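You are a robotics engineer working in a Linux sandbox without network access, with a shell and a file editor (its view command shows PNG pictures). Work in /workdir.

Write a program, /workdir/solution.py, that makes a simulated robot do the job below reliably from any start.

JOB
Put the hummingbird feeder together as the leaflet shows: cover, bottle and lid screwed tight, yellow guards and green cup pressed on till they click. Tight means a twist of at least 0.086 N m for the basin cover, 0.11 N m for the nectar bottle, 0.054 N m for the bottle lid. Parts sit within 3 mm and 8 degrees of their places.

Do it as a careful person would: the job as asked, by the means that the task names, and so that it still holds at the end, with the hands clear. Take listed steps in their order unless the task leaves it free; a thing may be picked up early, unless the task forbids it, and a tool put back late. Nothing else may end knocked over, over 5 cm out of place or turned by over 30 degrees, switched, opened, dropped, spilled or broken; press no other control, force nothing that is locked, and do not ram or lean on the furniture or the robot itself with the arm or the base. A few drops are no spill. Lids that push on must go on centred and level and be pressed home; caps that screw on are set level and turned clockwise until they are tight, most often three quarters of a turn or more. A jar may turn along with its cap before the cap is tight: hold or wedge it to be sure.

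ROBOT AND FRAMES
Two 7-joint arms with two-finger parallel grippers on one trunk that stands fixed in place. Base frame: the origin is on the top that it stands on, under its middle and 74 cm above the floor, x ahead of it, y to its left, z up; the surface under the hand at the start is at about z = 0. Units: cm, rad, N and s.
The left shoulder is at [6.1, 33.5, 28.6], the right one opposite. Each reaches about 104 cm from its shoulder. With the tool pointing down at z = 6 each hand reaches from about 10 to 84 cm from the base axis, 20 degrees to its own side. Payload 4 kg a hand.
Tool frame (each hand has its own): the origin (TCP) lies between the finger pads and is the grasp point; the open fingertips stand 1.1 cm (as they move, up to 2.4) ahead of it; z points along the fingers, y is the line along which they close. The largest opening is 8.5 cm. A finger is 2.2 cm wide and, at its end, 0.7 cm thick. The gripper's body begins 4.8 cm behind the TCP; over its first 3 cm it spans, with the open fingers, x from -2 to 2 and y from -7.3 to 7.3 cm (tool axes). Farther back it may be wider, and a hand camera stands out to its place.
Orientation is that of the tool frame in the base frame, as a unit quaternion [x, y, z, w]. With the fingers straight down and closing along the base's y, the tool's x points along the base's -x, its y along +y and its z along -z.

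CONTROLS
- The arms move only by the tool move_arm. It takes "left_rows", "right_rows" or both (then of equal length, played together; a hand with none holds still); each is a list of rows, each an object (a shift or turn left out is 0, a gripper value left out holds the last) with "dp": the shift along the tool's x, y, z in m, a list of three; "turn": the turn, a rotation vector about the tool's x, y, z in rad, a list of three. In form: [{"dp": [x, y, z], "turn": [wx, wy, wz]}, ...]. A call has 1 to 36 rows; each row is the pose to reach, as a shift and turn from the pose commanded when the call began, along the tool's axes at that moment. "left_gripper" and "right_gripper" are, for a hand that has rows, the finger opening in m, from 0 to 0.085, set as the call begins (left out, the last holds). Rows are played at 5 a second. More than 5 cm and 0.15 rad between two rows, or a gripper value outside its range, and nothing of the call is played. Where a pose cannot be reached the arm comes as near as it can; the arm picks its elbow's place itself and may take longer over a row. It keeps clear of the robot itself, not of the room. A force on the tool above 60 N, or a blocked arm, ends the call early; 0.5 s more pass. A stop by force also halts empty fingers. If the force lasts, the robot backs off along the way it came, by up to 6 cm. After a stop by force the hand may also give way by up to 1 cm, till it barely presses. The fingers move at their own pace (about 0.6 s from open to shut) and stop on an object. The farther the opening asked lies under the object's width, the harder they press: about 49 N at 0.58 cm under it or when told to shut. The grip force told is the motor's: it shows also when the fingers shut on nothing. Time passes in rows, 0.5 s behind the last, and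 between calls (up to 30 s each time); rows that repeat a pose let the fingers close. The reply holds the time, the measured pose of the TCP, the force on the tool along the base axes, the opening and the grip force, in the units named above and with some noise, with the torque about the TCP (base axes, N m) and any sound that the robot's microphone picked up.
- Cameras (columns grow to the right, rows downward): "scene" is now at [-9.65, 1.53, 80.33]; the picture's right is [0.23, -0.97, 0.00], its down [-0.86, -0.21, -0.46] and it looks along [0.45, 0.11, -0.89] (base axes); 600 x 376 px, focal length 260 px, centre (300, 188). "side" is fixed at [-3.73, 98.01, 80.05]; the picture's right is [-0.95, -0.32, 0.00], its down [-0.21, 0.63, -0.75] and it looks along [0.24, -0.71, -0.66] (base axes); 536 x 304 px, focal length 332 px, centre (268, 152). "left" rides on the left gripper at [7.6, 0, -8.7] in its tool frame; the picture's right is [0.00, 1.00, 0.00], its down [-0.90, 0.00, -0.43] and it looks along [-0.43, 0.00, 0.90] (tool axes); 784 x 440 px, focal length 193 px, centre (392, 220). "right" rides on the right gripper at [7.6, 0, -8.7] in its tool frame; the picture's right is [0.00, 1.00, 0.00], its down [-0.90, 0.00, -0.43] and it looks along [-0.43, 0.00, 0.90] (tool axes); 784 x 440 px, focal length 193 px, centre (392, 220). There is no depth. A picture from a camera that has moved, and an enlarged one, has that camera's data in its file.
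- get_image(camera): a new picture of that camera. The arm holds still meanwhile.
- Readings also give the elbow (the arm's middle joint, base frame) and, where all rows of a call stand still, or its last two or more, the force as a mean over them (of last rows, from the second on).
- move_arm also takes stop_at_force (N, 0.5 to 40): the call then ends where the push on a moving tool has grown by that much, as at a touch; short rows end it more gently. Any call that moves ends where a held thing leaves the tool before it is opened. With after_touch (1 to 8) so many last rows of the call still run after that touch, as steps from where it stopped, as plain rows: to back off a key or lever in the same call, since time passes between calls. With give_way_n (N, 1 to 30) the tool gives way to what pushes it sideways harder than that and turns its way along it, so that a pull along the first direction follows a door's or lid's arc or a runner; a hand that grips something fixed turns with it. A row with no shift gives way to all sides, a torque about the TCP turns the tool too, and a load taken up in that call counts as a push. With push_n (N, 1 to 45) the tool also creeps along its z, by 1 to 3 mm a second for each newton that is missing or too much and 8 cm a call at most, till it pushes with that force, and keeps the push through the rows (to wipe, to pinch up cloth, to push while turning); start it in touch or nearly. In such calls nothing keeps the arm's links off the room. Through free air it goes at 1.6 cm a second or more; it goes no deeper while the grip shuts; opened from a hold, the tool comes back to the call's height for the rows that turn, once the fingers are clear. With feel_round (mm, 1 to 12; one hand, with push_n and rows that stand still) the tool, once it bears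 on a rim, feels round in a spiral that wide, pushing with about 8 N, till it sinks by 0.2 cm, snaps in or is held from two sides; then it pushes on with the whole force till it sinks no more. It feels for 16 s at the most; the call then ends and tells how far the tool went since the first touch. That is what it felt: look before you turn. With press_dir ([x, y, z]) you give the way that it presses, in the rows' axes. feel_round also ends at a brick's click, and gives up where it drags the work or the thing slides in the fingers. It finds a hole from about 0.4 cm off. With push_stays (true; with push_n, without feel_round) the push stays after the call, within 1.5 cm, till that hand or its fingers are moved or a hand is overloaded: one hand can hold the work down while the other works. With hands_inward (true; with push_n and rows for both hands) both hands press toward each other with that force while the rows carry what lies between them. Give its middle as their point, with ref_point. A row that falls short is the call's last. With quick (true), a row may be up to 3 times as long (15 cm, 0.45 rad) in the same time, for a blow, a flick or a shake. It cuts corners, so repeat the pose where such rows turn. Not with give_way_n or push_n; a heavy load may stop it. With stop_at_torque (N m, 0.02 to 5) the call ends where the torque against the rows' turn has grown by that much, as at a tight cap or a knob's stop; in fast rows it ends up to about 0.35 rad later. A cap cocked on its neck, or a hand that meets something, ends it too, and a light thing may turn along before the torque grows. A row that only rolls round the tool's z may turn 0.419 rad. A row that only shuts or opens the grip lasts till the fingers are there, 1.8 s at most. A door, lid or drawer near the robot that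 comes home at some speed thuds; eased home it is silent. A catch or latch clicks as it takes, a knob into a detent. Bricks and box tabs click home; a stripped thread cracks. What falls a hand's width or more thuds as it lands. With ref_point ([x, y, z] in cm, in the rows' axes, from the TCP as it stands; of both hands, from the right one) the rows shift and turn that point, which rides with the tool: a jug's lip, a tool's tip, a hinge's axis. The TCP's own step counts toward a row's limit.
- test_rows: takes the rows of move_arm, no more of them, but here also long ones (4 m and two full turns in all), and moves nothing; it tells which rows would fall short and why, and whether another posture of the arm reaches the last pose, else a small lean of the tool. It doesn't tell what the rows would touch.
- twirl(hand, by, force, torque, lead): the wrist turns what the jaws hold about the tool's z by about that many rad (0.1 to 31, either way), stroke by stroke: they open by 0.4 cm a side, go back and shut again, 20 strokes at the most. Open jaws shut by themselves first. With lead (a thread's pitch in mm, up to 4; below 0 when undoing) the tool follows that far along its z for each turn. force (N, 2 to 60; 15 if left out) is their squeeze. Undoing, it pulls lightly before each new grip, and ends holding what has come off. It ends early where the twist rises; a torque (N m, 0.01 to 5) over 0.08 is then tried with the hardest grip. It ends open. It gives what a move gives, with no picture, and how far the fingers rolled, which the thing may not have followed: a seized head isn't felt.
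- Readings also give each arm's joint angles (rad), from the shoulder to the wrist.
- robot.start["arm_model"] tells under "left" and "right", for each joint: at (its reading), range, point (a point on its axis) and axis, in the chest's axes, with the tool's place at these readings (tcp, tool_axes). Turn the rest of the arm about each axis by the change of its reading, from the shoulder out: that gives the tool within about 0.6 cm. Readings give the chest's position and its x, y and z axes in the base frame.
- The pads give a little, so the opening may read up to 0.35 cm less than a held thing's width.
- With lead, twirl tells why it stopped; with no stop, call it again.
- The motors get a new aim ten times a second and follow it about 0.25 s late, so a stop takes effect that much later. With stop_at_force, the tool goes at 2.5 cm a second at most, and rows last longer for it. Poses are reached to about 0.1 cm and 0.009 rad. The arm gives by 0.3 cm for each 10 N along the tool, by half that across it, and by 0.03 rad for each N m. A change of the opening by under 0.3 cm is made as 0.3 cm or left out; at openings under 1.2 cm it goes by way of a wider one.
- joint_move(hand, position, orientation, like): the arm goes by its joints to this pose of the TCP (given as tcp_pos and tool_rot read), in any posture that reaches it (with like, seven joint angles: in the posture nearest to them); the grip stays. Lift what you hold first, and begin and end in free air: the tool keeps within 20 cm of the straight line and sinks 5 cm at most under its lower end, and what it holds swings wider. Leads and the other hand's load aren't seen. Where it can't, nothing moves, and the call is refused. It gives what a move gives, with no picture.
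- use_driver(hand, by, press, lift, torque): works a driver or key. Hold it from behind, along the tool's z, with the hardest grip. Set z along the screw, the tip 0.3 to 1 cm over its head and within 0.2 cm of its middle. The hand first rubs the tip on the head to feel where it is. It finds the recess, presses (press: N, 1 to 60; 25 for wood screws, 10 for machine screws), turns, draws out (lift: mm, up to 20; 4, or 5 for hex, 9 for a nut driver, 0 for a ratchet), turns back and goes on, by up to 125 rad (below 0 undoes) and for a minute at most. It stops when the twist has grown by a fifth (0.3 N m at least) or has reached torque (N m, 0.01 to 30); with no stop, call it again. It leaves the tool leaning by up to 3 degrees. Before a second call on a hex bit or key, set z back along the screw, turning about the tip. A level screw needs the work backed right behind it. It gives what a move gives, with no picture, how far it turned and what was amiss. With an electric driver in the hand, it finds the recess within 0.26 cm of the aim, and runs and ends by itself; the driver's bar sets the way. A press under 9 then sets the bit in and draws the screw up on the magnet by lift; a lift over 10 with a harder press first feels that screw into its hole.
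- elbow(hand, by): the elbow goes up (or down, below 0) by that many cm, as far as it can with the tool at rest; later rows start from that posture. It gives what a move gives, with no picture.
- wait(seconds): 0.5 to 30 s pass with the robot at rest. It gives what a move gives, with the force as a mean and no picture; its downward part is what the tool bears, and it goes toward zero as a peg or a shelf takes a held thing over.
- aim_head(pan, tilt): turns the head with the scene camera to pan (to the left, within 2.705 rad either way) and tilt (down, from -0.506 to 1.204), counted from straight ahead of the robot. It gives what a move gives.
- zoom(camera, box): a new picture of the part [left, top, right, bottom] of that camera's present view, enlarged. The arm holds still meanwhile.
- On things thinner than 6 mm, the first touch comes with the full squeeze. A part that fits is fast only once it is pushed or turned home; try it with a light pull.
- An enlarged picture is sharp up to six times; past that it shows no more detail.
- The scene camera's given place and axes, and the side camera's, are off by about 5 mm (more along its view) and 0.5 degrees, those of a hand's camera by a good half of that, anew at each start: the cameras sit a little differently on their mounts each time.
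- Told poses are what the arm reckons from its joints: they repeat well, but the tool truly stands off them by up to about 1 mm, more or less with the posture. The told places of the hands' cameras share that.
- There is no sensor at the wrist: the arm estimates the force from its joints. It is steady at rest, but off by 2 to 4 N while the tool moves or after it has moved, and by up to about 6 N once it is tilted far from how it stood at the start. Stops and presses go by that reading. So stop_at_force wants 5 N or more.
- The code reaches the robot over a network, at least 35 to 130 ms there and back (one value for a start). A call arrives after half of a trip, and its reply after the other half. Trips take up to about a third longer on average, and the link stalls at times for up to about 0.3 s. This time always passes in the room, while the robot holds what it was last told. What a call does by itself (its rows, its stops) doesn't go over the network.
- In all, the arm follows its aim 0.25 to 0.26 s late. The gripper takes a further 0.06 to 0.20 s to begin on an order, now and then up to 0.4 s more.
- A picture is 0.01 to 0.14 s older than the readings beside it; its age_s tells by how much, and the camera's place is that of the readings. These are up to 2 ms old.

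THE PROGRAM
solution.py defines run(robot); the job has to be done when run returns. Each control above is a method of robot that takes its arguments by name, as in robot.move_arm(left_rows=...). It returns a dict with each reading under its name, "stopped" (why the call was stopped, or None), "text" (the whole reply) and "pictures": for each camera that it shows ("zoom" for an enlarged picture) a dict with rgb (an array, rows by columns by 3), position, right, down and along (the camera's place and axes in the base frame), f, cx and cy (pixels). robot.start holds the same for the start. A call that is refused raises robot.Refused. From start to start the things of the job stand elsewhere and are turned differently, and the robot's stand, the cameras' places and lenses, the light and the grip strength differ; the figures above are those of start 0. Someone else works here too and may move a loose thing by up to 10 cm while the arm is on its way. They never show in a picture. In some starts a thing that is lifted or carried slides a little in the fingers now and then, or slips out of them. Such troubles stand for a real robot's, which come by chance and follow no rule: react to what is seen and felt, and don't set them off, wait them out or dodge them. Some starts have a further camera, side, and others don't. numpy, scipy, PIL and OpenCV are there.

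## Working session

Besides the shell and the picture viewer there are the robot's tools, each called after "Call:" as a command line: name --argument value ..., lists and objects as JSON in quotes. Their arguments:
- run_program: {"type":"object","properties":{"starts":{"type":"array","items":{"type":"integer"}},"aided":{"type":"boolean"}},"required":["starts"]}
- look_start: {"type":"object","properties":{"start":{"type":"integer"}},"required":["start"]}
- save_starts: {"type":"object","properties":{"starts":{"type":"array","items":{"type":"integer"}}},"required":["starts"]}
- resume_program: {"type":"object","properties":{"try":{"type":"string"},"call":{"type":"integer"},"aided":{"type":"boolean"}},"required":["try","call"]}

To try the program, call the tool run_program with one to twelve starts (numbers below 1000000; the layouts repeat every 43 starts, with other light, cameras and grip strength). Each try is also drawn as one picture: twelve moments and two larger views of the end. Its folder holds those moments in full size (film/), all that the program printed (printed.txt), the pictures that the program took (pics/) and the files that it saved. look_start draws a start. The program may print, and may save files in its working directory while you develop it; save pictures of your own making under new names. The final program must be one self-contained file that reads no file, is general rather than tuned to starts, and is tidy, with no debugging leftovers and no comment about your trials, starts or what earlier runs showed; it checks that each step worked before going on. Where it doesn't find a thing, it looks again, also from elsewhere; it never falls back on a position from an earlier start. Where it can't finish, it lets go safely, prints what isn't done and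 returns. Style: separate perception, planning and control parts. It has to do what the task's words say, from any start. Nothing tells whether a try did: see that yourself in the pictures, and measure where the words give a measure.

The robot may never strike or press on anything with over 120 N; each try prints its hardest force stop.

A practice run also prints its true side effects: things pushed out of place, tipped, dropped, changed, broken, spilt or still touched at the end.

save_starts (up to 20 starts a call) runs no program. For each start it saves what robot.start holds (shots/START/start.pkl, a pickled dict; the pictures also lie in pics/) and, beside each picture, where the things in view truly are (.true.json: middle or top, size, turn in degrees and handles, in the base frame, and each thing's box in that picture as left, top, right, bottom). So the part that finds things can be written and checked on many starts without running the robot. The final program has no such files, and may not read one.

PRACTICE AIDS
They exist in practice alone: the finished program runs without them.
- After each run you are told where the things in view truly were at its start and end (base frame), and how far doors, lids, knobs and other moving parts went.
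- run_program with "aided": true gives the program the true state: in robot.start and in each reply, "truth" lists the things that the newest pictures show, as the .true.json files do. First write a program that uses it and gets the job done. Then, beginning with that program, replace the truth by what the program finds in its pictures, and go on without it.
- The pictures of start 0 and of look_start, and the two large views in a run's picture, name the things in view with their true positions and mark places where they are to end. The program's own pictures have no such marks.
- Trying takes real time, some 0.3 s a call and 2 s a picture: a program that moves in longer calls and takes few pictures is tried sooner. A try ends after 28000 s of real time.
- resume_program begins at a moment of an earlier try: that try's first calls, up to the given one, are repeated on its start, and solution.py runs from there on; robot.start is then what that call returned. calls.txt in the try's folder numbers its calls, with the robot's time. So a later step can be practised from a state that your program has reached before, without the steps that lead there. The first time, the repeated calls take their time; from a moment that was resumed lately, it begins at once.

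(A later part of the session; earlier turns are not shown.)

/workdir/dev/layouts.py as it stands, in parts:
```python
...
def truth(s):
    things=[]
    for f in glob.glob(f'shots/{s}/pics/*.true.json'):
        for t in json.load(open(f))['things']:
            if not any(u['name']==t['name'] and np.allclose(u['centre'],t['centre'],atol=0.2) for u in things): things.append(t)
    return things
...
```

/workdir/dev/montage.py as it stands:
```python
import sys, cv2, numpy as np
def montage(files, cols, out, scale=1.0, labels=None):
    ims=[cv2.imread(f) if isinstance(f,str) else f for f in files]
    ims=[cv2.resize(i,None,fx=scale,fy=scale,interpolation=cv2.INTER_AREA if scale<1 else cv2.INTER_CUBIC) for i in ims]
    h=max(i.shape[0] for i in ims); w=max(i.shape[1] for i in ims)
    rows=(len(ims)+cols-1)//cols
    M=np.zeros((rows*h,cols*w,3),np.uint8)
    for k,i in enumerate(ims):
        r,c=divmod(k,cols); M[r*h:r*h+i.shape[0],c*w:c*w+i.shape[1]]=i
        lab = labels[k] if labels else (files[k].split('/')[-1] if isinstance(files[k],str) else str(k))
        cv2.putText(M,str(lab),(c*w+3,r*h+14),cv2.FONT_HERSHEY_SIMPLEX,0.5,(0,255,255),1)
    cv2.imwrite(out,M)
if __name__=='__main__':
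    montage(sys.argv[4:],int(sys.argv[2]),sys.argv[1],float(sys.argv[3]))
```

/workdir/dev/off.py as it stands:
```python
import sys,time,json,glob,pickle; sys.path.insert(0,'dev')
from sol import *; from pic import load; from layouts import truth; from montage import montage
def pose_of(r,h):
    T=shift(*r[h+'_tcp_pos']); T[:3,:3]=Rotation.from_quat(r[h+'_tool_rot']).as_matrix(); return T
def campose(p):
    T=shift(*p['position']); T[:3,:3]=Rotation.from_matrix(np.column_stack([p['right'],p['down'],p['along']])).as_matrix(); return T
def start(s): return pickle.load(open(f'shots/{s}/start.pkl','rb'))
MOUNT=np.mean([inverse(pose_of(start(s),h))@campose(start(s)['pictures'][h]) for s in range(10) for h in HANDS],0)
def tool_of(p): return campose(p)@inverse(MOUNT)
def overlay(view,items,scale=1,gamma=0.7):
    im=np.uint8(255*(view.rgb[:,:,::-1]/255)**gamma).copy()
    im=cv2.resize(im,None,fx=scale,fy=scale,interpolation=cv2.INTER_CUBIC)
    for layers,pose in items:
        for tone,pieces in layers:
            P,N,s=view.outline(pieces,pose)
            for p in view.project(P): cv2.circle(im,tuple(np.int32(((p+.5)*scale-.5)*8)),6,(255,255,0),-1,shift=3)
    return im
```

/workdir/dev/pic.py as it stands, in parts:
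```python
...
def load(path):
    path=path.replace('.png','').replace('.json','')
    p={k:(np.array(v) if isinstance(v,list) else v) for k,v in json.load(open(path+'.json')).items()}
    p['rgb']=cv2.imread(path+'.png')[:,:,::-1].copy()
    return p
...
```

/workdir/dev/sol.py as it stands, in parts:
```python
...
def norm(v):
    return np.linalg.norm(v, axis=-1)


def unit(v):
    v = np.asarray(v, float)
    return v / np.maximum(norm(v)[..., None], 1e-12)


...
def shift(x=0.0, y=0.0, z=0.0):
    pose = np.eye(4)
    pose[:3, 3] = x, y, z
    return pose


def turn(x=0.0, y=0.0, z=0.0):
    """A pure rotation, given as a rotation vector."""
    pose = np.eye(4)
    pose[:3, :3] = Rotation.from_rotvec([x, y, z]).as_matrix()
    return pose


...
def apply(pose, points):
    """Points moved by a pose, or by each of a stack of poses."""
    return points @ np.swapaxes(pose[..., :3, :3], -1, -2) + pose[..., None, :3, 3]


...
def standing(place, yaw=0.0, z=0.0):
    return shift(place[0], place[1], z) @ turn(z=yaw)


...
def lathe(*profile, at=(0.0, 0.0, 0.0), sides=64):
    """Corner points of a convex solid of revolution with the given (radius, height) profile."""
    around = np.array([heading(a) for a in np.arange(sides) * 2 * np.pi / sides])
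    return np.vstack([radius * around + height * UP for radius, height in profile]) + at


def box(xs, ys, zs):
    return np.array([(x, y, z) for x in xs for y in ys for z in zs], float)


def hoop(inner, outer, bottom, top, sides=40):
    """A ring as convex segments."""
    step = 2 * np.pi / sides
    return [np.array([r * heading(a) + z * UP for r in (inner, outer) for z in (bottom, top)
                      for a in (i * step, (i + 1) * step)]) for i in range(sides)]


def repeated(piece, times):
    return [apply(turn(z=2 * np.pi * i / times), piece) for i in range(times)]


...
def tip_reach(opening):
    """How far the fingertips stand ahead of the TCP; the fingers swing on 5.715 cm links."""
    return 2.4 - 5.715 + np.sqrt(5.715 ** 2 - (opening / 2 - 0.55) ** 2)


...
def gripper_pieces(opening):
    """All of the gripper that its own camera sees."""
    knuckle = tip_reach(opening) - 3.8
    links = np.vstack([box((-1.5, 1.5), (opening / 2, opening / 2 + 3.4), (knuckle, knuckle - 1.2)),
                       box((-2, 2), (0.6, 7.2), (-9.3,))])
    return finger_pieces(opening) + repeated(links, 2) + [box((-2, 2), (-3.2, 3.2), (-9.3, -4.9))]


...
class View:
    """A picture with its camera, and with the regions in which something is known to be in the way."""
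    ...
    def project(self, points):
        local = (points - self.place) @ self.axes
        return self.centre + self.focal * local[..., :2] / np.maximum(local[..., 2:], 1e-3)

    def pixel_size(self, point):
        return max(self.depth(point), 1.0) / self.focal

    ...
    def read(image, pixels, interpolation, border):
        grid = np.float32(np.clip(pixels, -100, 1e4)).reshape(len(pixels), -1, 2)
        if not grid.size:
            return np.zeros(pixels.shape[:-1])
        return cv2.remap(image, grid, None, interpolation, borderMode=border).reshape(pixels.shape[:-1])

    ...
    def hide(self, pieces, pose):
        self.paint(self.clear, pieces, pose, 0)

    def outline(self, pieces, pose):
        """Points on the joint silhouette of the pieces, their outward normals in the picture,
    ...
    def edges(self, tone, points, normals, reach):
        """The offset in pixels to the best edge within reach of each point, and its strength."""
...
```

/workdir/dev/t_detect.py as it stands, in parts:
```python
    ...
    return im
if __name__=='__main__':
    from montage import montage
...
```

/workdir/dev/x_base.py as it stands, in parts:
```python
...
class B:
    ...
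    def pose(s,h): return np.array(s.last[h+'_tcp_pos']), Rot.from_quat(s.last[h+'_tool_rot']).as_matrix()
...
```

View /workdir/view/m.png

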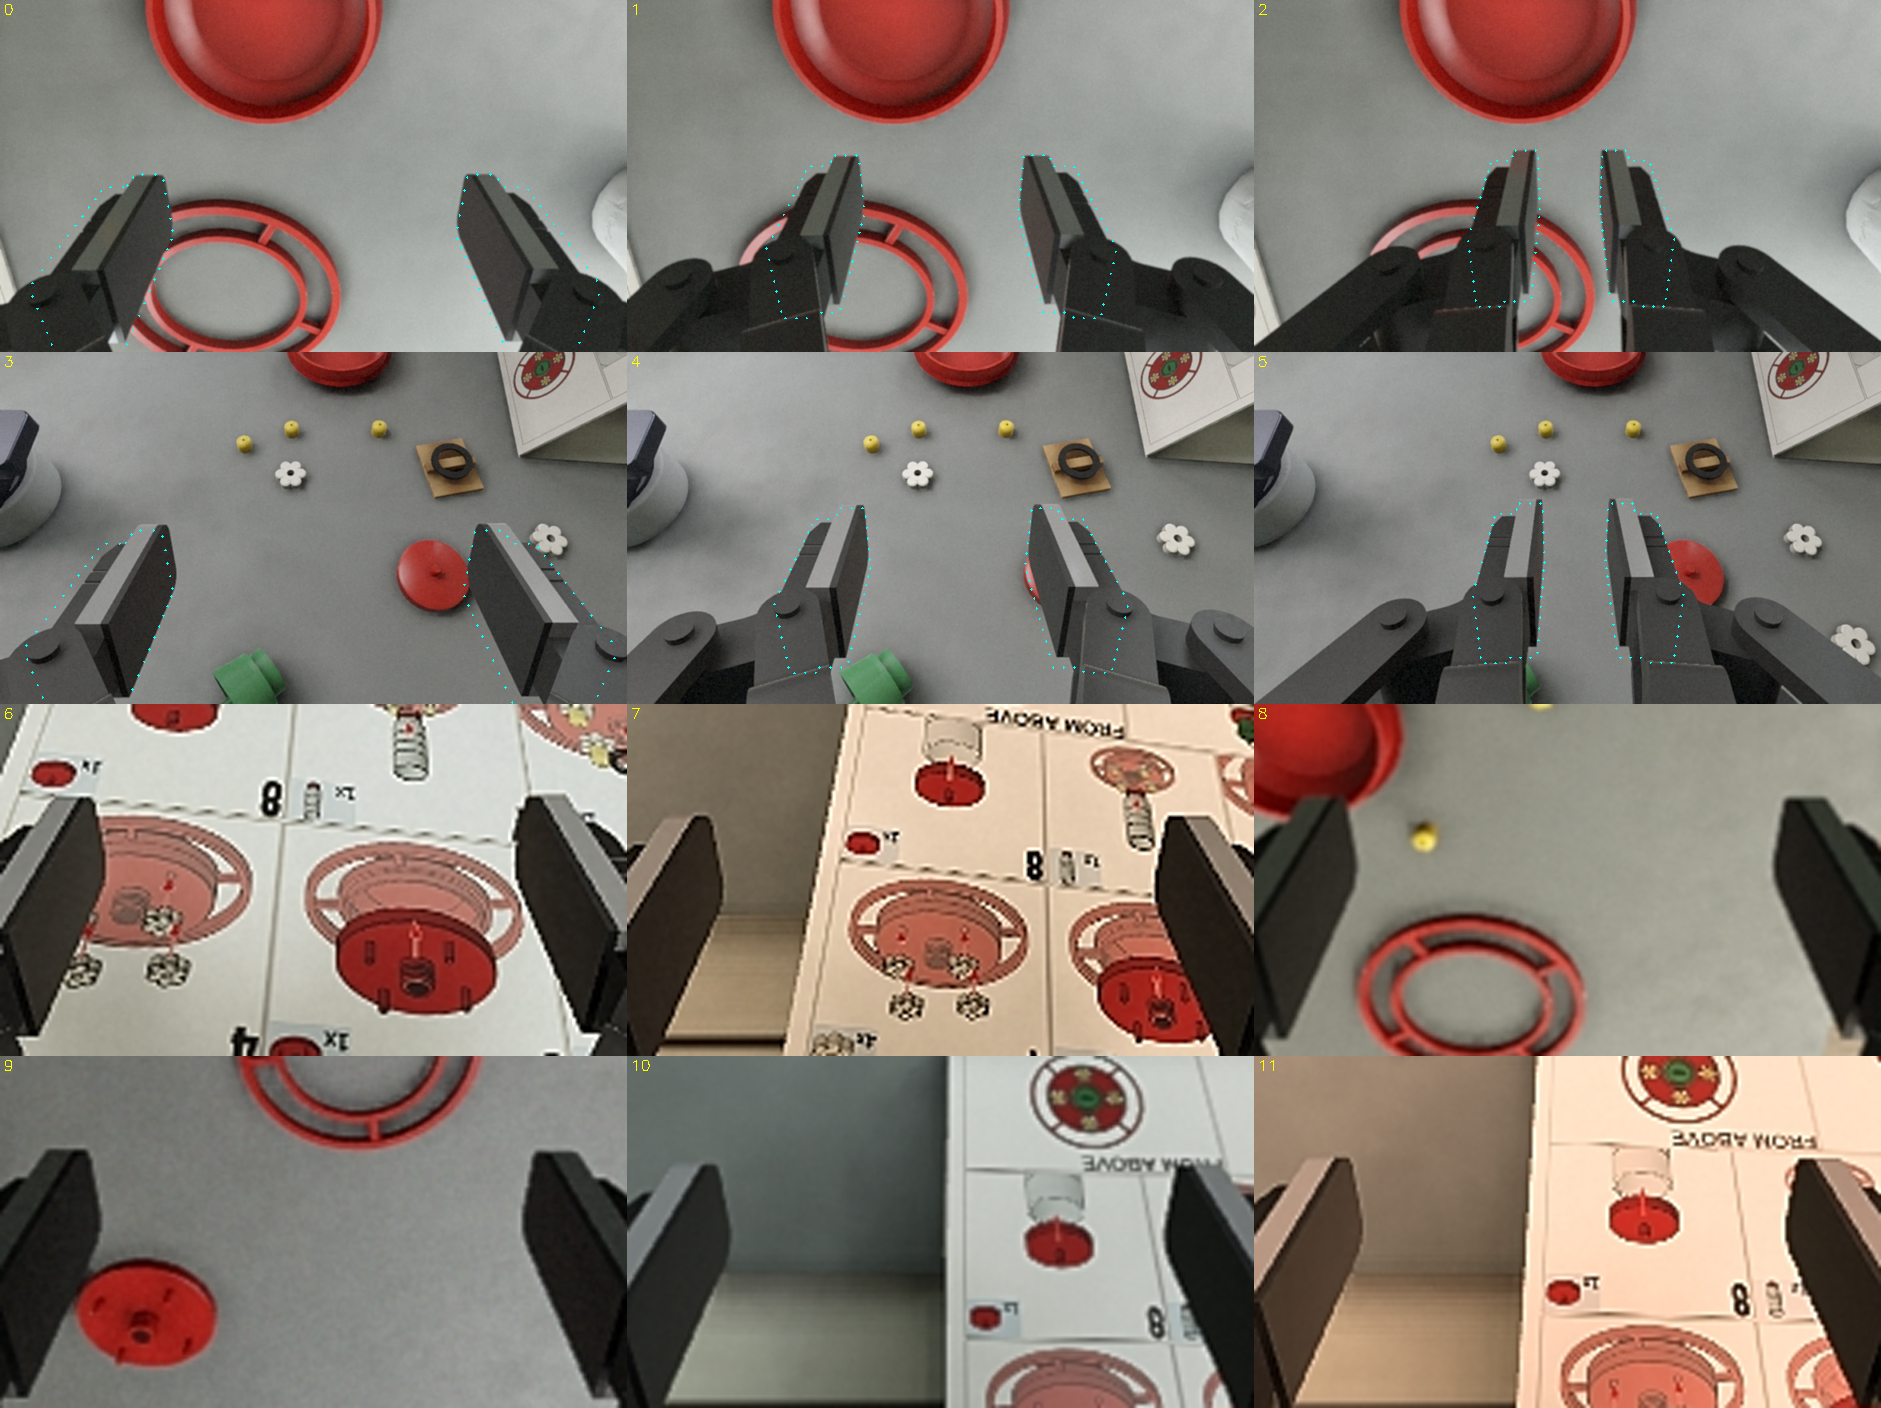

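```bash
cd /workdir && python3 dev/montage.py view/m.png 5 0.48 runs/006_start0/pics/*_zoom.png runs/007_start0/pics/*_zoom.png; grep -n -i "cover\|start" runs/006_start0/printed.txt | head; python3 - <<'E'
import sys; sys.path.insert(0,'dev')
from layouts import truth
for t in truth(0): print(t['name'],t['centre'],t['yaw'])
E
ls runs/006_start0; head -30 runs/006_start0/printed.txt | cut -c1-200
```

```text
6:cover 1.5707963267948966 34.0 [-0.04 -0.    0.  ] [-1.197, 0.517, -0.346, 1.84, 0.267, 0.803, 2.281]
7:cover 0.6108652381980153 40.4 [-0.02 -0.03 -0.02] [-2.225, -1.012, -1.848, 2.475, 0.225, 0.126, 1.442]
feeder basin [32.6, 19.2, 1.7] -111.0
perch ring [36.8, 41.0, 0.5] 106.0
port flower [51.0, -4.2, 0.4] 167.0
port flower [26.0, -25.6, 0.4] -123.0
port flower [52.5, -13.0, 0.4] -135.0
port flower [27.4, 2.6, 0.4] 2.0
seal ring [43.2, 3.5, 1.5] -79.0
basin cover [30.6, 60.6, 1.5] 168.0
bee guard [36.5, 8.0, 0.7] 98.0
bee guard [22.5, 6.1, 0.7] -76.0
bee guard [27.3, 7.9, 0.7] 96.0
nectar bottle [46.4, -31.1, 2.6] 13.0
bottle lid [39.9, -7.5, 1.2] -120.0
ant moat [24.1, -17.0, 2.4] 40.0
drying block [43.2, 3.5, 0.7] -79.0
leaflet [61.6, 25.0, 13.3] -94.0
calls.txt
film
film.png
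pics
printed.txt
solution.py
[{'name': 'feeder basin', 'centre': [32.6, 19.2, 1.7], 'size': [12.4, 12.4, 3.4], 'yaw': -111.0, 'tilt': 0, 'foot_top_z': [0.0, 3.4]}, {'name': 'perch ring', 'centre': [36.8, 41.0, 0.5], 'size': [17.4
basin 1.5707963267948966 5.8 [ 0.05 -0.02 -0.06] [0.391, 0.218, 0.171, 2.3, -0.016, 0.634, 1.363]
basin 0.6108652381980153 11.0 [-0.04 -0.01 -0.01] [1.218, 0.88, 0.302, 1.564, 0.305, 1.574, 0.515]
ring 1.5707963267948966 18.4 [ 0.02  0.03 -0.03] [-0.272, 0.368, 0.234, 2.124, -0.091, 0.649, 2.128]
ring 0.6108652381980153 25.6 [-0.07  0.07 -0.08] [0.934, 0.745, 0.393, 2.073, 0.625, 1.077, 0.513]
cover 1.5707963267948966 34.0 [-0.04 -0.    0.  ] [-1.197, 0.517, -0.346, 1.84, 0.267, 0.803, 2.281]
cover 0.6108652381980153 40.4 [-0.02 -0.03 -0.02] [-2.225, -1.012, -1.848, 2.475, 0.225, 0.126, 1.442]
guard 1.5707963267948966 54.6 [ 0.07  0.06 -0.04] [1.585, 0.59, 0.951, 1.984, -0.66, 0.866, -2.159]
guard refused it found no way there; nothing moved
flower 1.5707963267948966 59.0 [-0.06  0.01 -0.01] [1.597, 0.677, 0.923, 1.836, -0.686, 0.949, -2.253]
flower refused it found no way there; nothing moved
seal 1.5707963267948966 72.6 [-0.1   0.09  0.08] [1.086, 0.791, 0.429, 1.304, -0.367, 1.094, -2.18]
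seal 0.6108652381980153 81.3 [0.02 0.01 0.07] [-0.209, 0.742, -0.473, 2.091, -1.323, 0.695, -0.501]
lid 1.5707963267948966 88.2 [ 0.07 -0.09 -0.07] [1.086, 0.604, 0.499, 1.714, -0.387, 0.897, -1.997]
lid 0.6108652381980153 96.5 [-0.02  0.02 -0.02] [-0.323, 0.67, -0.19, 2.197, -1.173, 0.96, -0.368]
moat 1.5707963267948966 102.4 [ 0.03 -0.09  0.02] [-1.274, -0.784, -1.529, 2.211, -0.908, 1.166, -1.349]
moat 0.6108652381980153 108.4 [-0.01  0.01  0.  ] [-1.168, 0.656, -0.614, 2.515, -0.651, 0.78, -0.387]
bottle 1.5707963267948966 117.4 [ 0.09 -0.1   0.07] [-0.726, 0.667, -0.941, 1.815, 0.675, 1.004, 1.292]
bottle 0.6108652381980153 123.8 [ 0.04  0.03 -0.06] [0.599, 0.791, -0.271, 1.765, 0.923, 1.501, 0.408]
2.65 times; it has an f, cx and cy of its own
dict_keys(['stopped', 'text', 't', 'left_tcp_pos', 'left_tool_rot', 'left_ft_force', 'left_torque', 'left_grip_width', 'left_grasp_force', 'left_joint angles', 'left_elbow', 'right_tcp_pos', 'right_to
```

View /workdir/view/m.png

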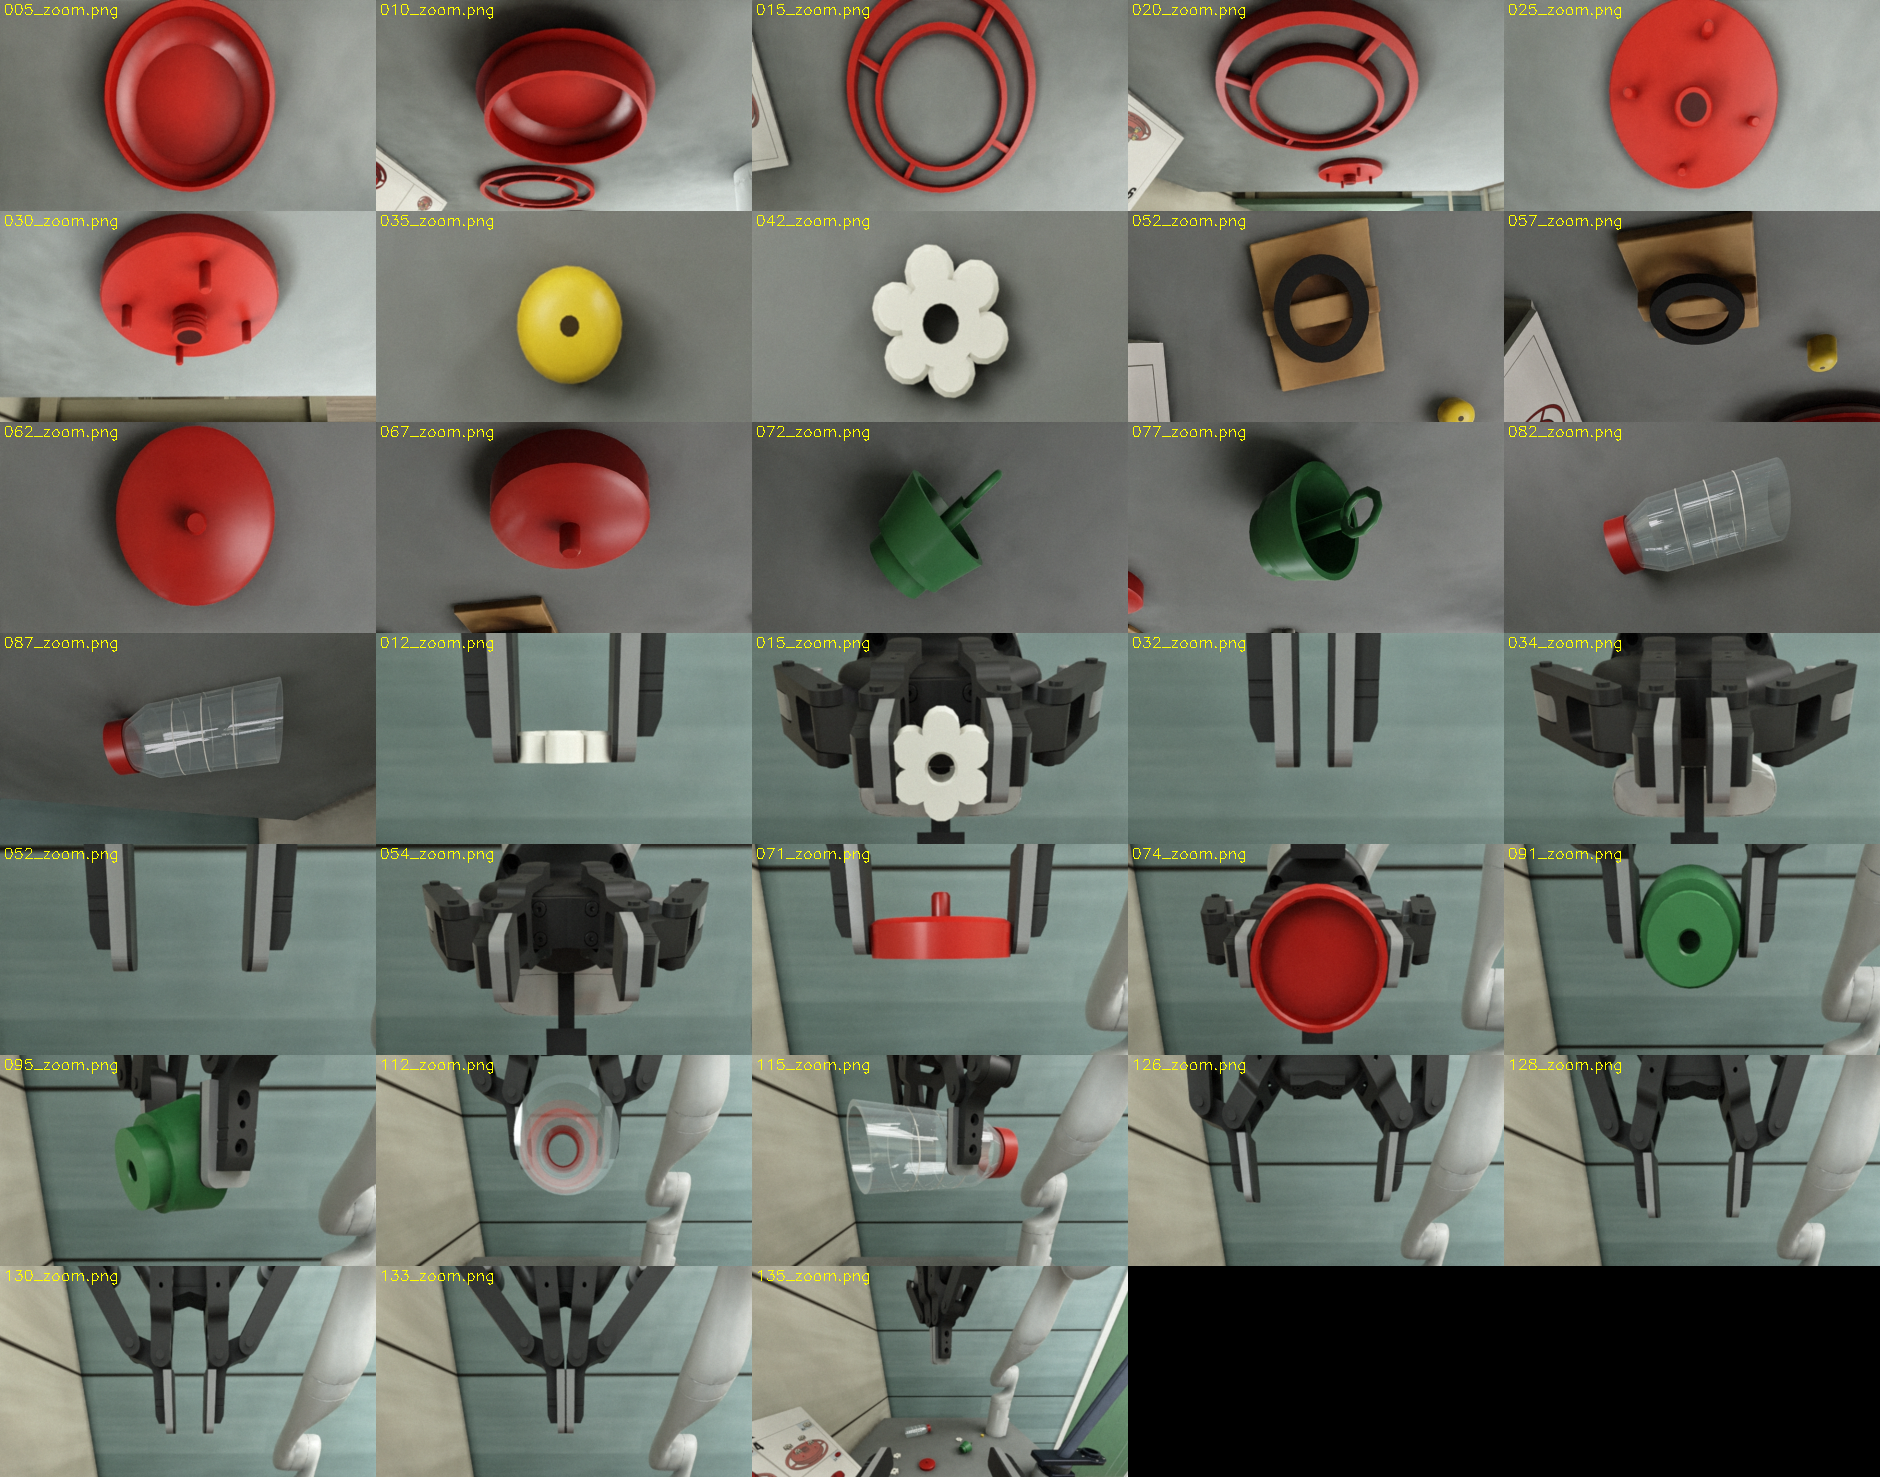

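```bash
cd /workdir && cat > dev/bundle.py <<'E'
import sys; sys.path.insert(0,'dev')
from off import *
import copy
class Bundle:
    """obs: (picture, hand, model(P)->layers, pose(P, tool)->pose). P: dict name->value; priors name->(value,sigma)"""
    def __init__(s): s.pr={}; s.obs=[]
    def par(s,**k): s.pr.update(k)
    def add(s,p,hand,model,pose,w=None,kin=True,held=None):
        v=View(p); T=tool_of(p); i=len(s.obs)
        for a in range(6): s.pr.setdefault(f'{hand}{a}',(0,.3 if a<3 else .005))
        if kin:
            for a in range(3): s.pr[f'_{i}k{a}']=(0,.04)
        s.obs.append(dict(v=v,T=T,C=campose(p),hand=hand,model=model,pose=pose,i=i,w=w))
    def cam(s,o,P):
        m=[P[f"{o['hand']}{a}"] for a in range(6)]; k=[P.get(f"_{o['i']}k{a}",0) for a in range(3)]
        T=shift(*k)@o['T']; C=T@shift(*m[:3])@shift(*MOUNT[:3,3])@turn(*m[3:])@shift(*-MOUNT[:3,3])@MOUNT
        o['v'].place=C[:3,3]; o['v'].axes=C[:3,:3]; return T
    def res1(s,o,P):
        T=s.cam(o,P); pose=o['pose'](P,T); out=[]
        for (tone,pieces),px in zip(o['model'](P),o['px']):
            if not len(px): continue
            d=np.full(len(px),1e9)
            for pc in pieces:
                uv=o['v'].project(apply(pose,pc)); h=uv[cv2.convexHull(np.float32(uv),returnPoints=False)[:,0]]
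                e=np.roll(h,-1,0)-h; ok=norm(e)>1e-3; n=unit(e[ok][:,::-1]*[1,-1])
                d=np.minimum(d,(px@n.T-(h[ok]*n).sum(1)).max(1))
            out.append(d*o['size']/0.02*np.sqrt(15/max(len(px),15)))
        return np.hstack(out) if out else np.zeros(0)
    def solve(s,reaches=(.6,.3,.15,.1,.1)):
        names=list(s.pr); x0=np.array([s.pr[n][0] for n in names],float); sg=np.array([s.pr[n][1] for n in names],float); x=x0.copy()
        class Rec(dict):
            def __getitem__(d,k): d.used.add(k); return dict.__getitem__(d,k)
            def get(d,k,v):
                if k in d: d.used.add(k)
                return dict.get(d,k,v)
        for reach in reaches:
            P=dict(zip(names,x))
            for o in s.obs:
                T=s.cam(o,P); pose=o['pose'](P,T); v=o['v']; o['px']=[]; o['size']=v.pixel_size(pose[:3,3]); v.clear[:]=1
                if o['w']: v.hide(gripper_pieces(o['w']),T)
                for tone,pieces in o['model'](P):
                    p,n,_=v.outline(pieces,pose)
                    if not len(p): o['px'].append([]); continue
                    off,st=v.edges(tone,p,n,max(reach/o['size'],2.5)); o['px'].append((v.project(p)+off[:,None]*n)[st>1])
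            for it in range(3):
                H=np.diag(1/sg**2); g=(x-x0)/sg**2
                for o in s.obs:
                    P=Rec(zip(names,x)); P.used=set(); r=s.res1(o,P); idx=[names.index(n) for n in P.used]; J=[]
                    for j in idx:
                        y=x.copy(); y[j]+=1e-3*min(1,sg[j]*20); J.append((s.res1(o,dict(zip(names,y)))-r)/(y[j]-x[j]))
                    J=np.array(J).T; w=1/(1+(r/(reach*4))**2); H[np.ix_(idx,idx)]+=J.T*w@J; g[idx]+=J.T*w@r; o['mad']=np.median(np.abs(r))
                x=x-np.linalg.solve(H,g)
        sd=np.sqrt(np.diag(np.linalg.inv(H))); s.P=dict(zip(names,x))
        print(' '.join('%s=%.3f(%.3f)'%(n,v,e) for n,v,e in zip(names,x,sd) if n[0]!='_'))
    def show(s,cols=5,scale=.48):
        ims=[]
        for o in s.obs:
            T=s.cam(o,s.P); ims.append(overlay(o['v'],[(o['model'](s.P),o['pose'](s.P,T))],scale))
        montage(ims,cols,'view/m.png')
def lining(w,P):
    tip=tip_reach(w)+P['pt']; hw=P['ph']; r=P['pr']
    c=[(sx*(hw-r+r*np.cos(a)),tip-r+r*np.sin(a)) for sx in(-1,1) for a in np.linspace(0,np.pi/2,5)]+[(-hw,tip-P['pl']),(hw,tip-P['pl'])]
    return [('dark',repeated(np.array([(x,w/2+y,z) for x,z in c for y in (P['pd'],P['pe'])]),2))]
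if __name__=='__main__':
    b=Bundle(); L=lambda n:load(f'runs/006_start0/pics/{n}_zoom')
    def stand(n,x,y,yaw,z=0,tilt=0):
        b.par(**{n+'x':(x,.04 if not tilt else .3),n+'y':(y,.04 if not tilt else .3),n+'a':(np.radians(yaw),.05)})
        return lambda P,T: standing([P[n+'x'],P[n+'y']],P[n+'a'],z)@turn(y=np.radians(tilt))
    s=.3
    b.par(pt=(0,s),ph=(1.1,s),pr=(.3,s),pl=(3.75,s),pd=(0,s),pe=(.13,s))
    for f,h,w in (('026','left',8.51),('029','left',4.99),('031','left',2.0),('033','right',8.51),('036','right',4.99),('038','right',2.0)):
        b.add(load(f'runs/042_start0/pics/{f}_zoom'),h,lambda P,w=w:lining(w,P),lambda P,T:T,kin=False)
    b.pr['left0']=(.2,.3); b.pr['left2']=(-.3,.3); b.pr['right0']=(.17,.3); b.pr['right1']=(-.24,.3); b.pr['right2']=(-.15,.3)
    b.par(bf=(6.2,s),bz0=(1.4,s),bz1=(1.6,s),bw=(5.35,s),br=(4.5,s)); p=stand('b',32.6,19.2,0)
    for n in('005','010'): b.add(L(n),'left',lambda P:[('red',[lathe((P['br'],0),(P['bw'],P['bz0']),(P['bw'],3.4)),lathe((P['bf'],P['bz0']),(P['bf'],P['bz1']))])],p)
    b.par(r0=(5.5,s),r1=(6,s),r2=(7.95,s),r3=(8.65,s),rh=(1,s),ri=(1,s),sw=(.25,s),s0=(.3,s),s1=(1,s)); p=stand('r',36.8,41,106+45)
    for n in('015','020'): b.add(L(n),'left',lambda P:[('red',hoop(P['r2'],P['r3'],0,P['rh'])+hoop(P['r0'],P['r1'],0,P['ri'])+repeated(box((5.9,8),(-P['sw'],P['sw']),(P['s0'],P['s1'])),4))],p)
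    b.par(cr=(6.15,s),ch=(1.25,s),nr=(.9,s),nz=(2.9,s),pR=(4.4,s),pz=(2.85,s),pq=(.3,s)); p=stand('c',30.6,60.6,168)
    for n in('025','030'): b.add(L(n),'left',lambda P:[('red',[lathe((P['cr'],0),(P['cr'],P['ch']-.1),(P['cr']-.1,P['ch']))]),('dark',[lathe((P['nr'],P['nz']))]),('shade',repeated(lathe((P['pq'],1.3),(P['pq'],P['pz']-.15),(P['pq']-.1,P['pz']),at=(P['pR'],0,0),sides=16),4))],p)
    b.par(gr=(.75,s),gz=(.9,s),gk=(.66,s),gm=(.42,s))
    G=lambda P:[('yellow',[lathe((P['gr'],0),(P['gr'],P['gz']),(P['gk'],1.17),(P['gm'],1.35),(.15,1.4),sides=32)])]; p=stand('g',36.5,8,0)
    for n in('035','052','057'): b.add(L(n),'right',G,p)
    b.par(fr=(.52,s),fR=(.97,s)); b.add(L('042'),'right',lambda P:[('white',[lathe((1.1,.75))]+repeated(lathe((P['fr'],.75),at=(P['fR'],0,0),sides=20),6))],stand('f',51,-4.2,167))
    b.par(si=(1.35,s),so=(2,s),sh=(.4,s)); p=stand('s',43.2,3.5,0,1.3)
    for n in('052','057'): b.add(L(n),'right',lambda P:[('dark',hoop(P['si'],P['so'],0,P['sh'],32))],p)
    b.par(lr=(2.98,s),lh=(1.25,s)); p=stand('l',39.9,-7.5,0)
    for n in('062','067'): b.add(L(n),'right',lambda P:[('red',[lathe((P['lr'],0),(P['lr'],P['lh']),(2.8,P['lh']+.1))])],p)
    b.par(m0=(1.65,s),mz0=(.9,s),m1=(2.05,s),mz1=(1.3,s),m2=(2.5,s),mz2=(3.9,s)); p=stand('m',24.1+3.26*.766,-17+3.26*.643,220,1.88,81)
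    for n in('072','077'): b.add(L(n),'right',lambda P:[('green',[lathe((P['m0'],0),(P['m0'],P['mz0'])),lathe((P['m1'],P['mz0']),(P['m1'],P['mz1']),(P['m2'],P['mz2'])),lathe((.4,3.9),(.4,4.7),sides=12)])],p)
    b.par(k0=(2,s),kz=(1.4,s),k1=(1.9,s),k2=(2.6,s),kz2=(3.6,s),kh=(12.5,s)); p=stand('k',46.4-6.25*.887,-31.1-6.25*.462,27.5,2.6,90)
    for n in('082','087'): b.add(L(n),'right',lambda P:[('red',[lathe((P['k0'],0),(P['k0'],P['kz']))]),('pale',[lathe((P['k1'],P['kz']),(P['k2'],P['kz2']),(P['k2'],P['kh']))])],p)
    b.solve(); b.show(4,.6)
E
time python3 dev/bundle.py
```

```text
pt=-0.031(0.076) ph=1.098(0.010) pr=0.500(0.061) pl=3.756(0.031) pd=0.031(0.006) pe=0.171(0.006) left0=0.043(0.018) left1=-0.031(0.022) left2=-0.499(0.075) left3=0.001(0.001) left4=0.004(0.001) left5=0.000(0.001) right0=-0.112(0.022) right1=-0.303(0.019) right2=-0.205(0.075) right3=-0.005(0.001) right4=-0.005(0.002) right5=0.001(0.002) bf=6.222(0.029) bz0=1.553(0.033) bz1=1.624(0.055) bw=5.263(0.030) br=4.500(0.300) bx=32.537(0.025) by=19.267(0.028) ba=0.005(0.021) r0=5.746(0.024) r1=6.232(0.027) r2=8.155(0.032) r3=8.809(0.035) rh=0.901(0.027) ri=0.934(0.030) sw=0.368(0.018) s0=0.209(0.044) s1=0.652(0.042) rx=36.780(0.025) ry=41.066(0.026) ra=2.635(0.003) cr=6.195(0.025) ch=1.143(0.029) nr=0.875(0.005) nz=2.908(0.019) pR=4.425(0.018) pz=2.821(0.026) pq=0.332(0.005) cx=30.567(0.025) cy=60.595(0.026) ca=2.941(0.002) gr=0.738(0.007) gz=1.133(0.035) gk=0.660(0.300) gm=0.553(0.027) gx=36.523(0.029) gy=8.000(0.031) ga=0.000(0.045) fr=0.520(0.300) fR=0.970(0.300) fx=51.000(0.040) fy=-4.200(0.040) fa=2.915(0.050) si=1.374(0.010) so=2.018(0.010) sh=0.384(0.023) sx=43.238(0.023) sy=3.495(0.024) sa=0.017(0.013) lr=3.007(0.014) lh=1.187(0.026) lx=39.925(0.026) ly=-7.513(0.028) la=-0.003(0.033) m0=1.697(0.017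) mz0=1.019(0.045) m1=2.068(0.022) mz1=1.300(0.300) m2=2.502(0.015) mz2=3.619(0.023) mx=26.600(0.036) my=-14.870(0.042) ma=3.833(0.005) k0=1.980(0.010) kz=1.565(0.021) k1=1.877(0.030) k2=2.489(0.012) kz2=3.262(0.095) kh=12.647(0.051) kx=40.727(0.040) ky=-33.932(0.041) ka=0.449(0.002)
numpy/_core/fromnumeric.py:3860: RuntimeWarning: Mean of empty slice.
  return _methods._mean(a, axis=axis, dtype=dtype,
numpy/_core/_methods.py:144: RuntimeWarning: invalid value encountered in scalar divide
  ret = ret.dtype.type(ret / rcount)

real	0m9.650s
user	0m9.596s
sys	0m0.299s
```

View /workdir/view/m.png

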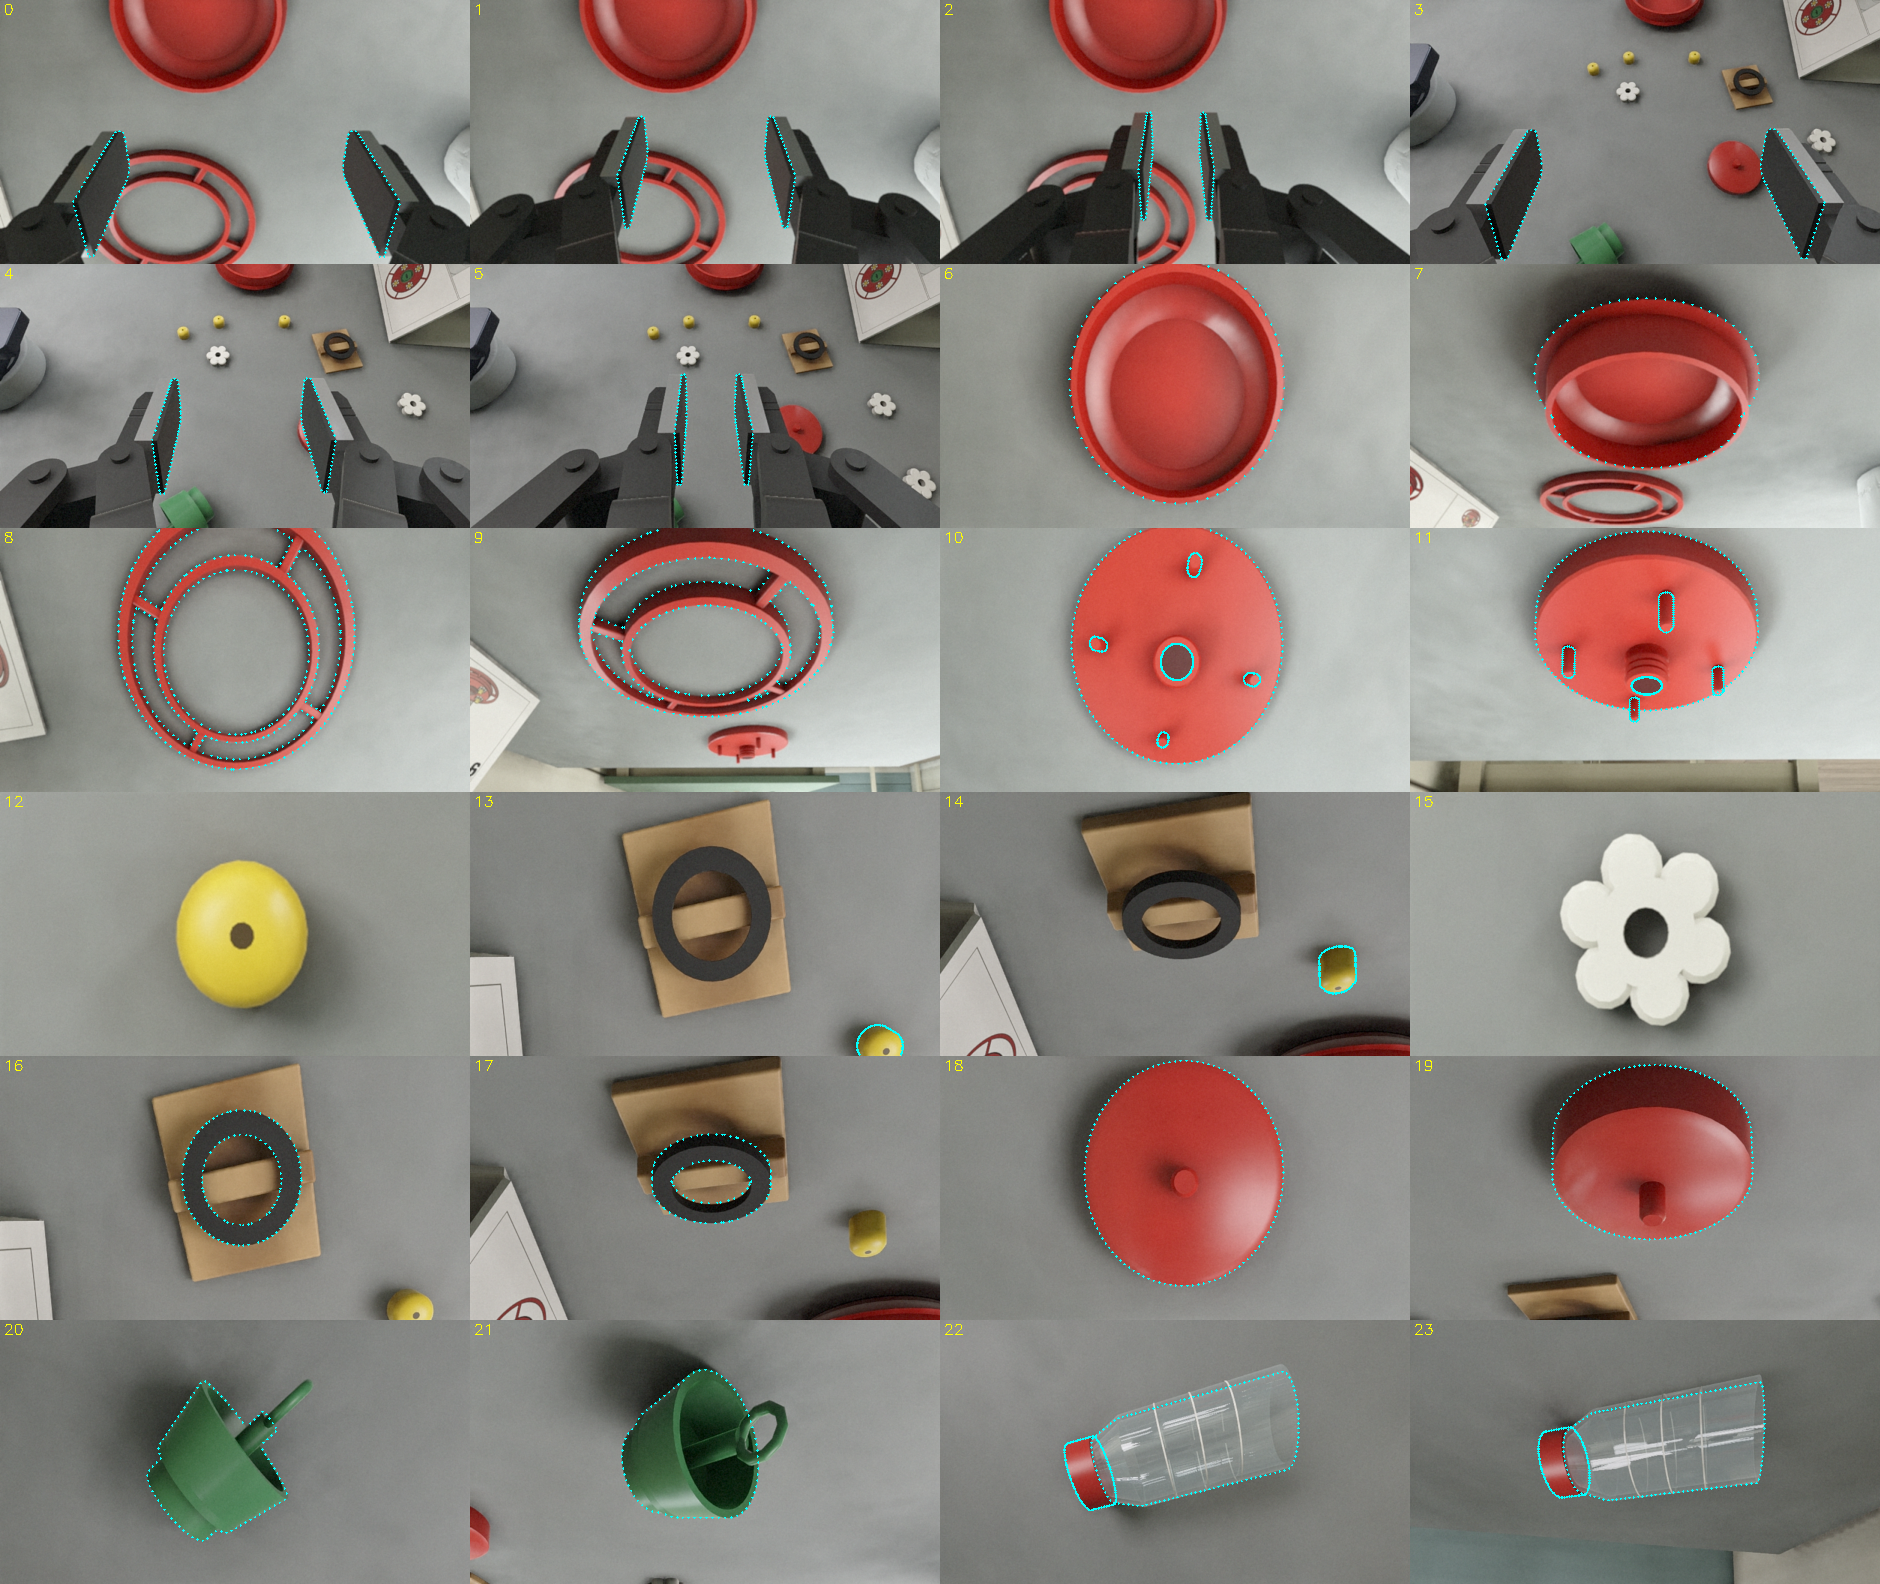

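```bash
cd /workdir && python3 - <<'E'
s=open('dev/bundle.py').read()
s=s.replace("    b.solve(); b.show(4,.6)","""    for n,v in dict(bf=6.2,r3=8.7,cr=6.15,so=2.0,lr=3.0,m2=2.5,gr=.75,nz=2.9,rh=1.0,ri=1.0).items(): b.pr[n]=(v,.008)
    for n,v in dict(r0=5.7,r1=6.2,r2=8.1).items(): b.pr[n]=(v,.3)
    p=stand('h',22.5,6.1,0); b.add(L('035'),'right',G,p); p=stand('i',27.3,7.9,0); b.add(L('035'),'right',G,p)
    b.add(L('042'),'right',lambda P:[('white',[lathe((1.1,.75))]+repeated(lathe((P['fr'],.75),at=(P['fR'],0,0),sides=20),6))],stand('j',27.4,2.6,2))
    b.solve(); b.obs=b.obs[-3:]+b.obs[8:12]; b.show(4,.6)""")
open('dev/bundle.py','w').write(s)
E
python3 dev/bundle.py 2>/dev/null; grep -h "cover\|flower" runs/012_start0/printed.txt | tail -5 | cut -c1-400
```

```text
pt=0.096(0.040) ph=1.100(0.010) pr=0.490(0.065) pl=3.753(0.034) pd=0.033(0.006) pe=0.171(0.006) left0=0.049(0.019) left1=-0.030(0.022) left2=-0.367(0.024) left3=0.001(0.001) left4=0.003(0.001) left5=0.001(0.001) right0=-0.125(0.023) right1=-0.309(0.021) right2=-0.089(0.027) right3=-0.008(0.001) right4=-0.002(0.001) right5=0.003(0.002) bf=6.198(0.007) bz0=1.581(0.039) bz1=1.563(0.034) bw=5.226(0.026) br=4.500(0.300) bx=32.536(0.025) by=19.275(0.028) ba=0.005(0.022) r0=5.707(0.011) r1=6.160(0.011) r2=8.111(0.011) r3=8.703(0.007) rh=0.996(0.007) ri=1.000(0.008) sw=0.365(0.019) s0=0.275(0.046) s1=0.700(0.040) rx=36.779(0.023) ry=41.050(0.025) ra=2.635(0.003) cr=6.151(0.007) ch=1.153(0.018) nr=0.870(0.004) nz=2.900(0.007) pR=4.398(0.009) pz=2.813(0.022) pq=0.330(0.005) cx=30.566(0.025) cy=60.598(0.026) ca=2.941(0.002) gr=0.742(0.004) gz=1.085(0.045) gk=0.699(0.029) gm=0.529(0.027) gx=36.505(0.027) gy=7.980(0.030) ga=-0.002(0.045) fr=0.517(0.012) fR=0.959(0.016) fx=51.000(0.040) fy=-4.200(0.040) fa=2.915(0.050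) si=1.365(0.009) so=2.004(0.006) sh=0.378(0.021) sx=43.201(0.025) sy=3.474(0.028) sa=0.011(0.017) lr=2.997(0.006) lh=1.157(0.023) lx=39.889(0.026) ly=-7.530(0.027) la=-0.005(0.034) m0=1.684(0.016) mz0=1.029(0.034) m1=2.062(0.018) mz1=1.300(0.300) m2=2.499(0.007) mz2=3.596(0.020) mx=26.535(0.035) my=-14.920(0.040) ma=3.835(0.005) k0=1.966(0.007) kz=1.551(0.020) k1=1.864(0.031) k2=2.480(0.009) kz2=3.267(0.100) kh=12.561(0.028) kx=40.803(0.034) ky=-33.858(0.040) ka=0.446(0.002) hx=22.500(0.040) hy=6.100(0.040) ha=0.000(0.050) ix=27.240(0.029) iy=7.822(0.029) ia=-0.001(0.046) jx=27.323(0.029) jy=2.483(0.029) ja=0.031(0.008)
     bee guard [-0.1   0.18] [5.4, 6.8] 0 -76.0 cover [32.8, 18.2, 4.0]
     bee guard [0.   0.08] [5.4, 6.8] 0 -76.0 cover [32.8, 18.2, 4.0]
     bee guard [ 0.1  -0.02] [4.9, 6.8] 17 -71.0 cover [33.0, 18.2, 4.2]
     bee guard [ 0.2  -0.02] [4.4, 6.7] 40 -73.0 cover [33.2, 18.2, 4.3]
     bee guard [-1.6  -0.02] [3.8, 5.2] 180 -109.0 cover [33.2, 18.2, 4.0]
```

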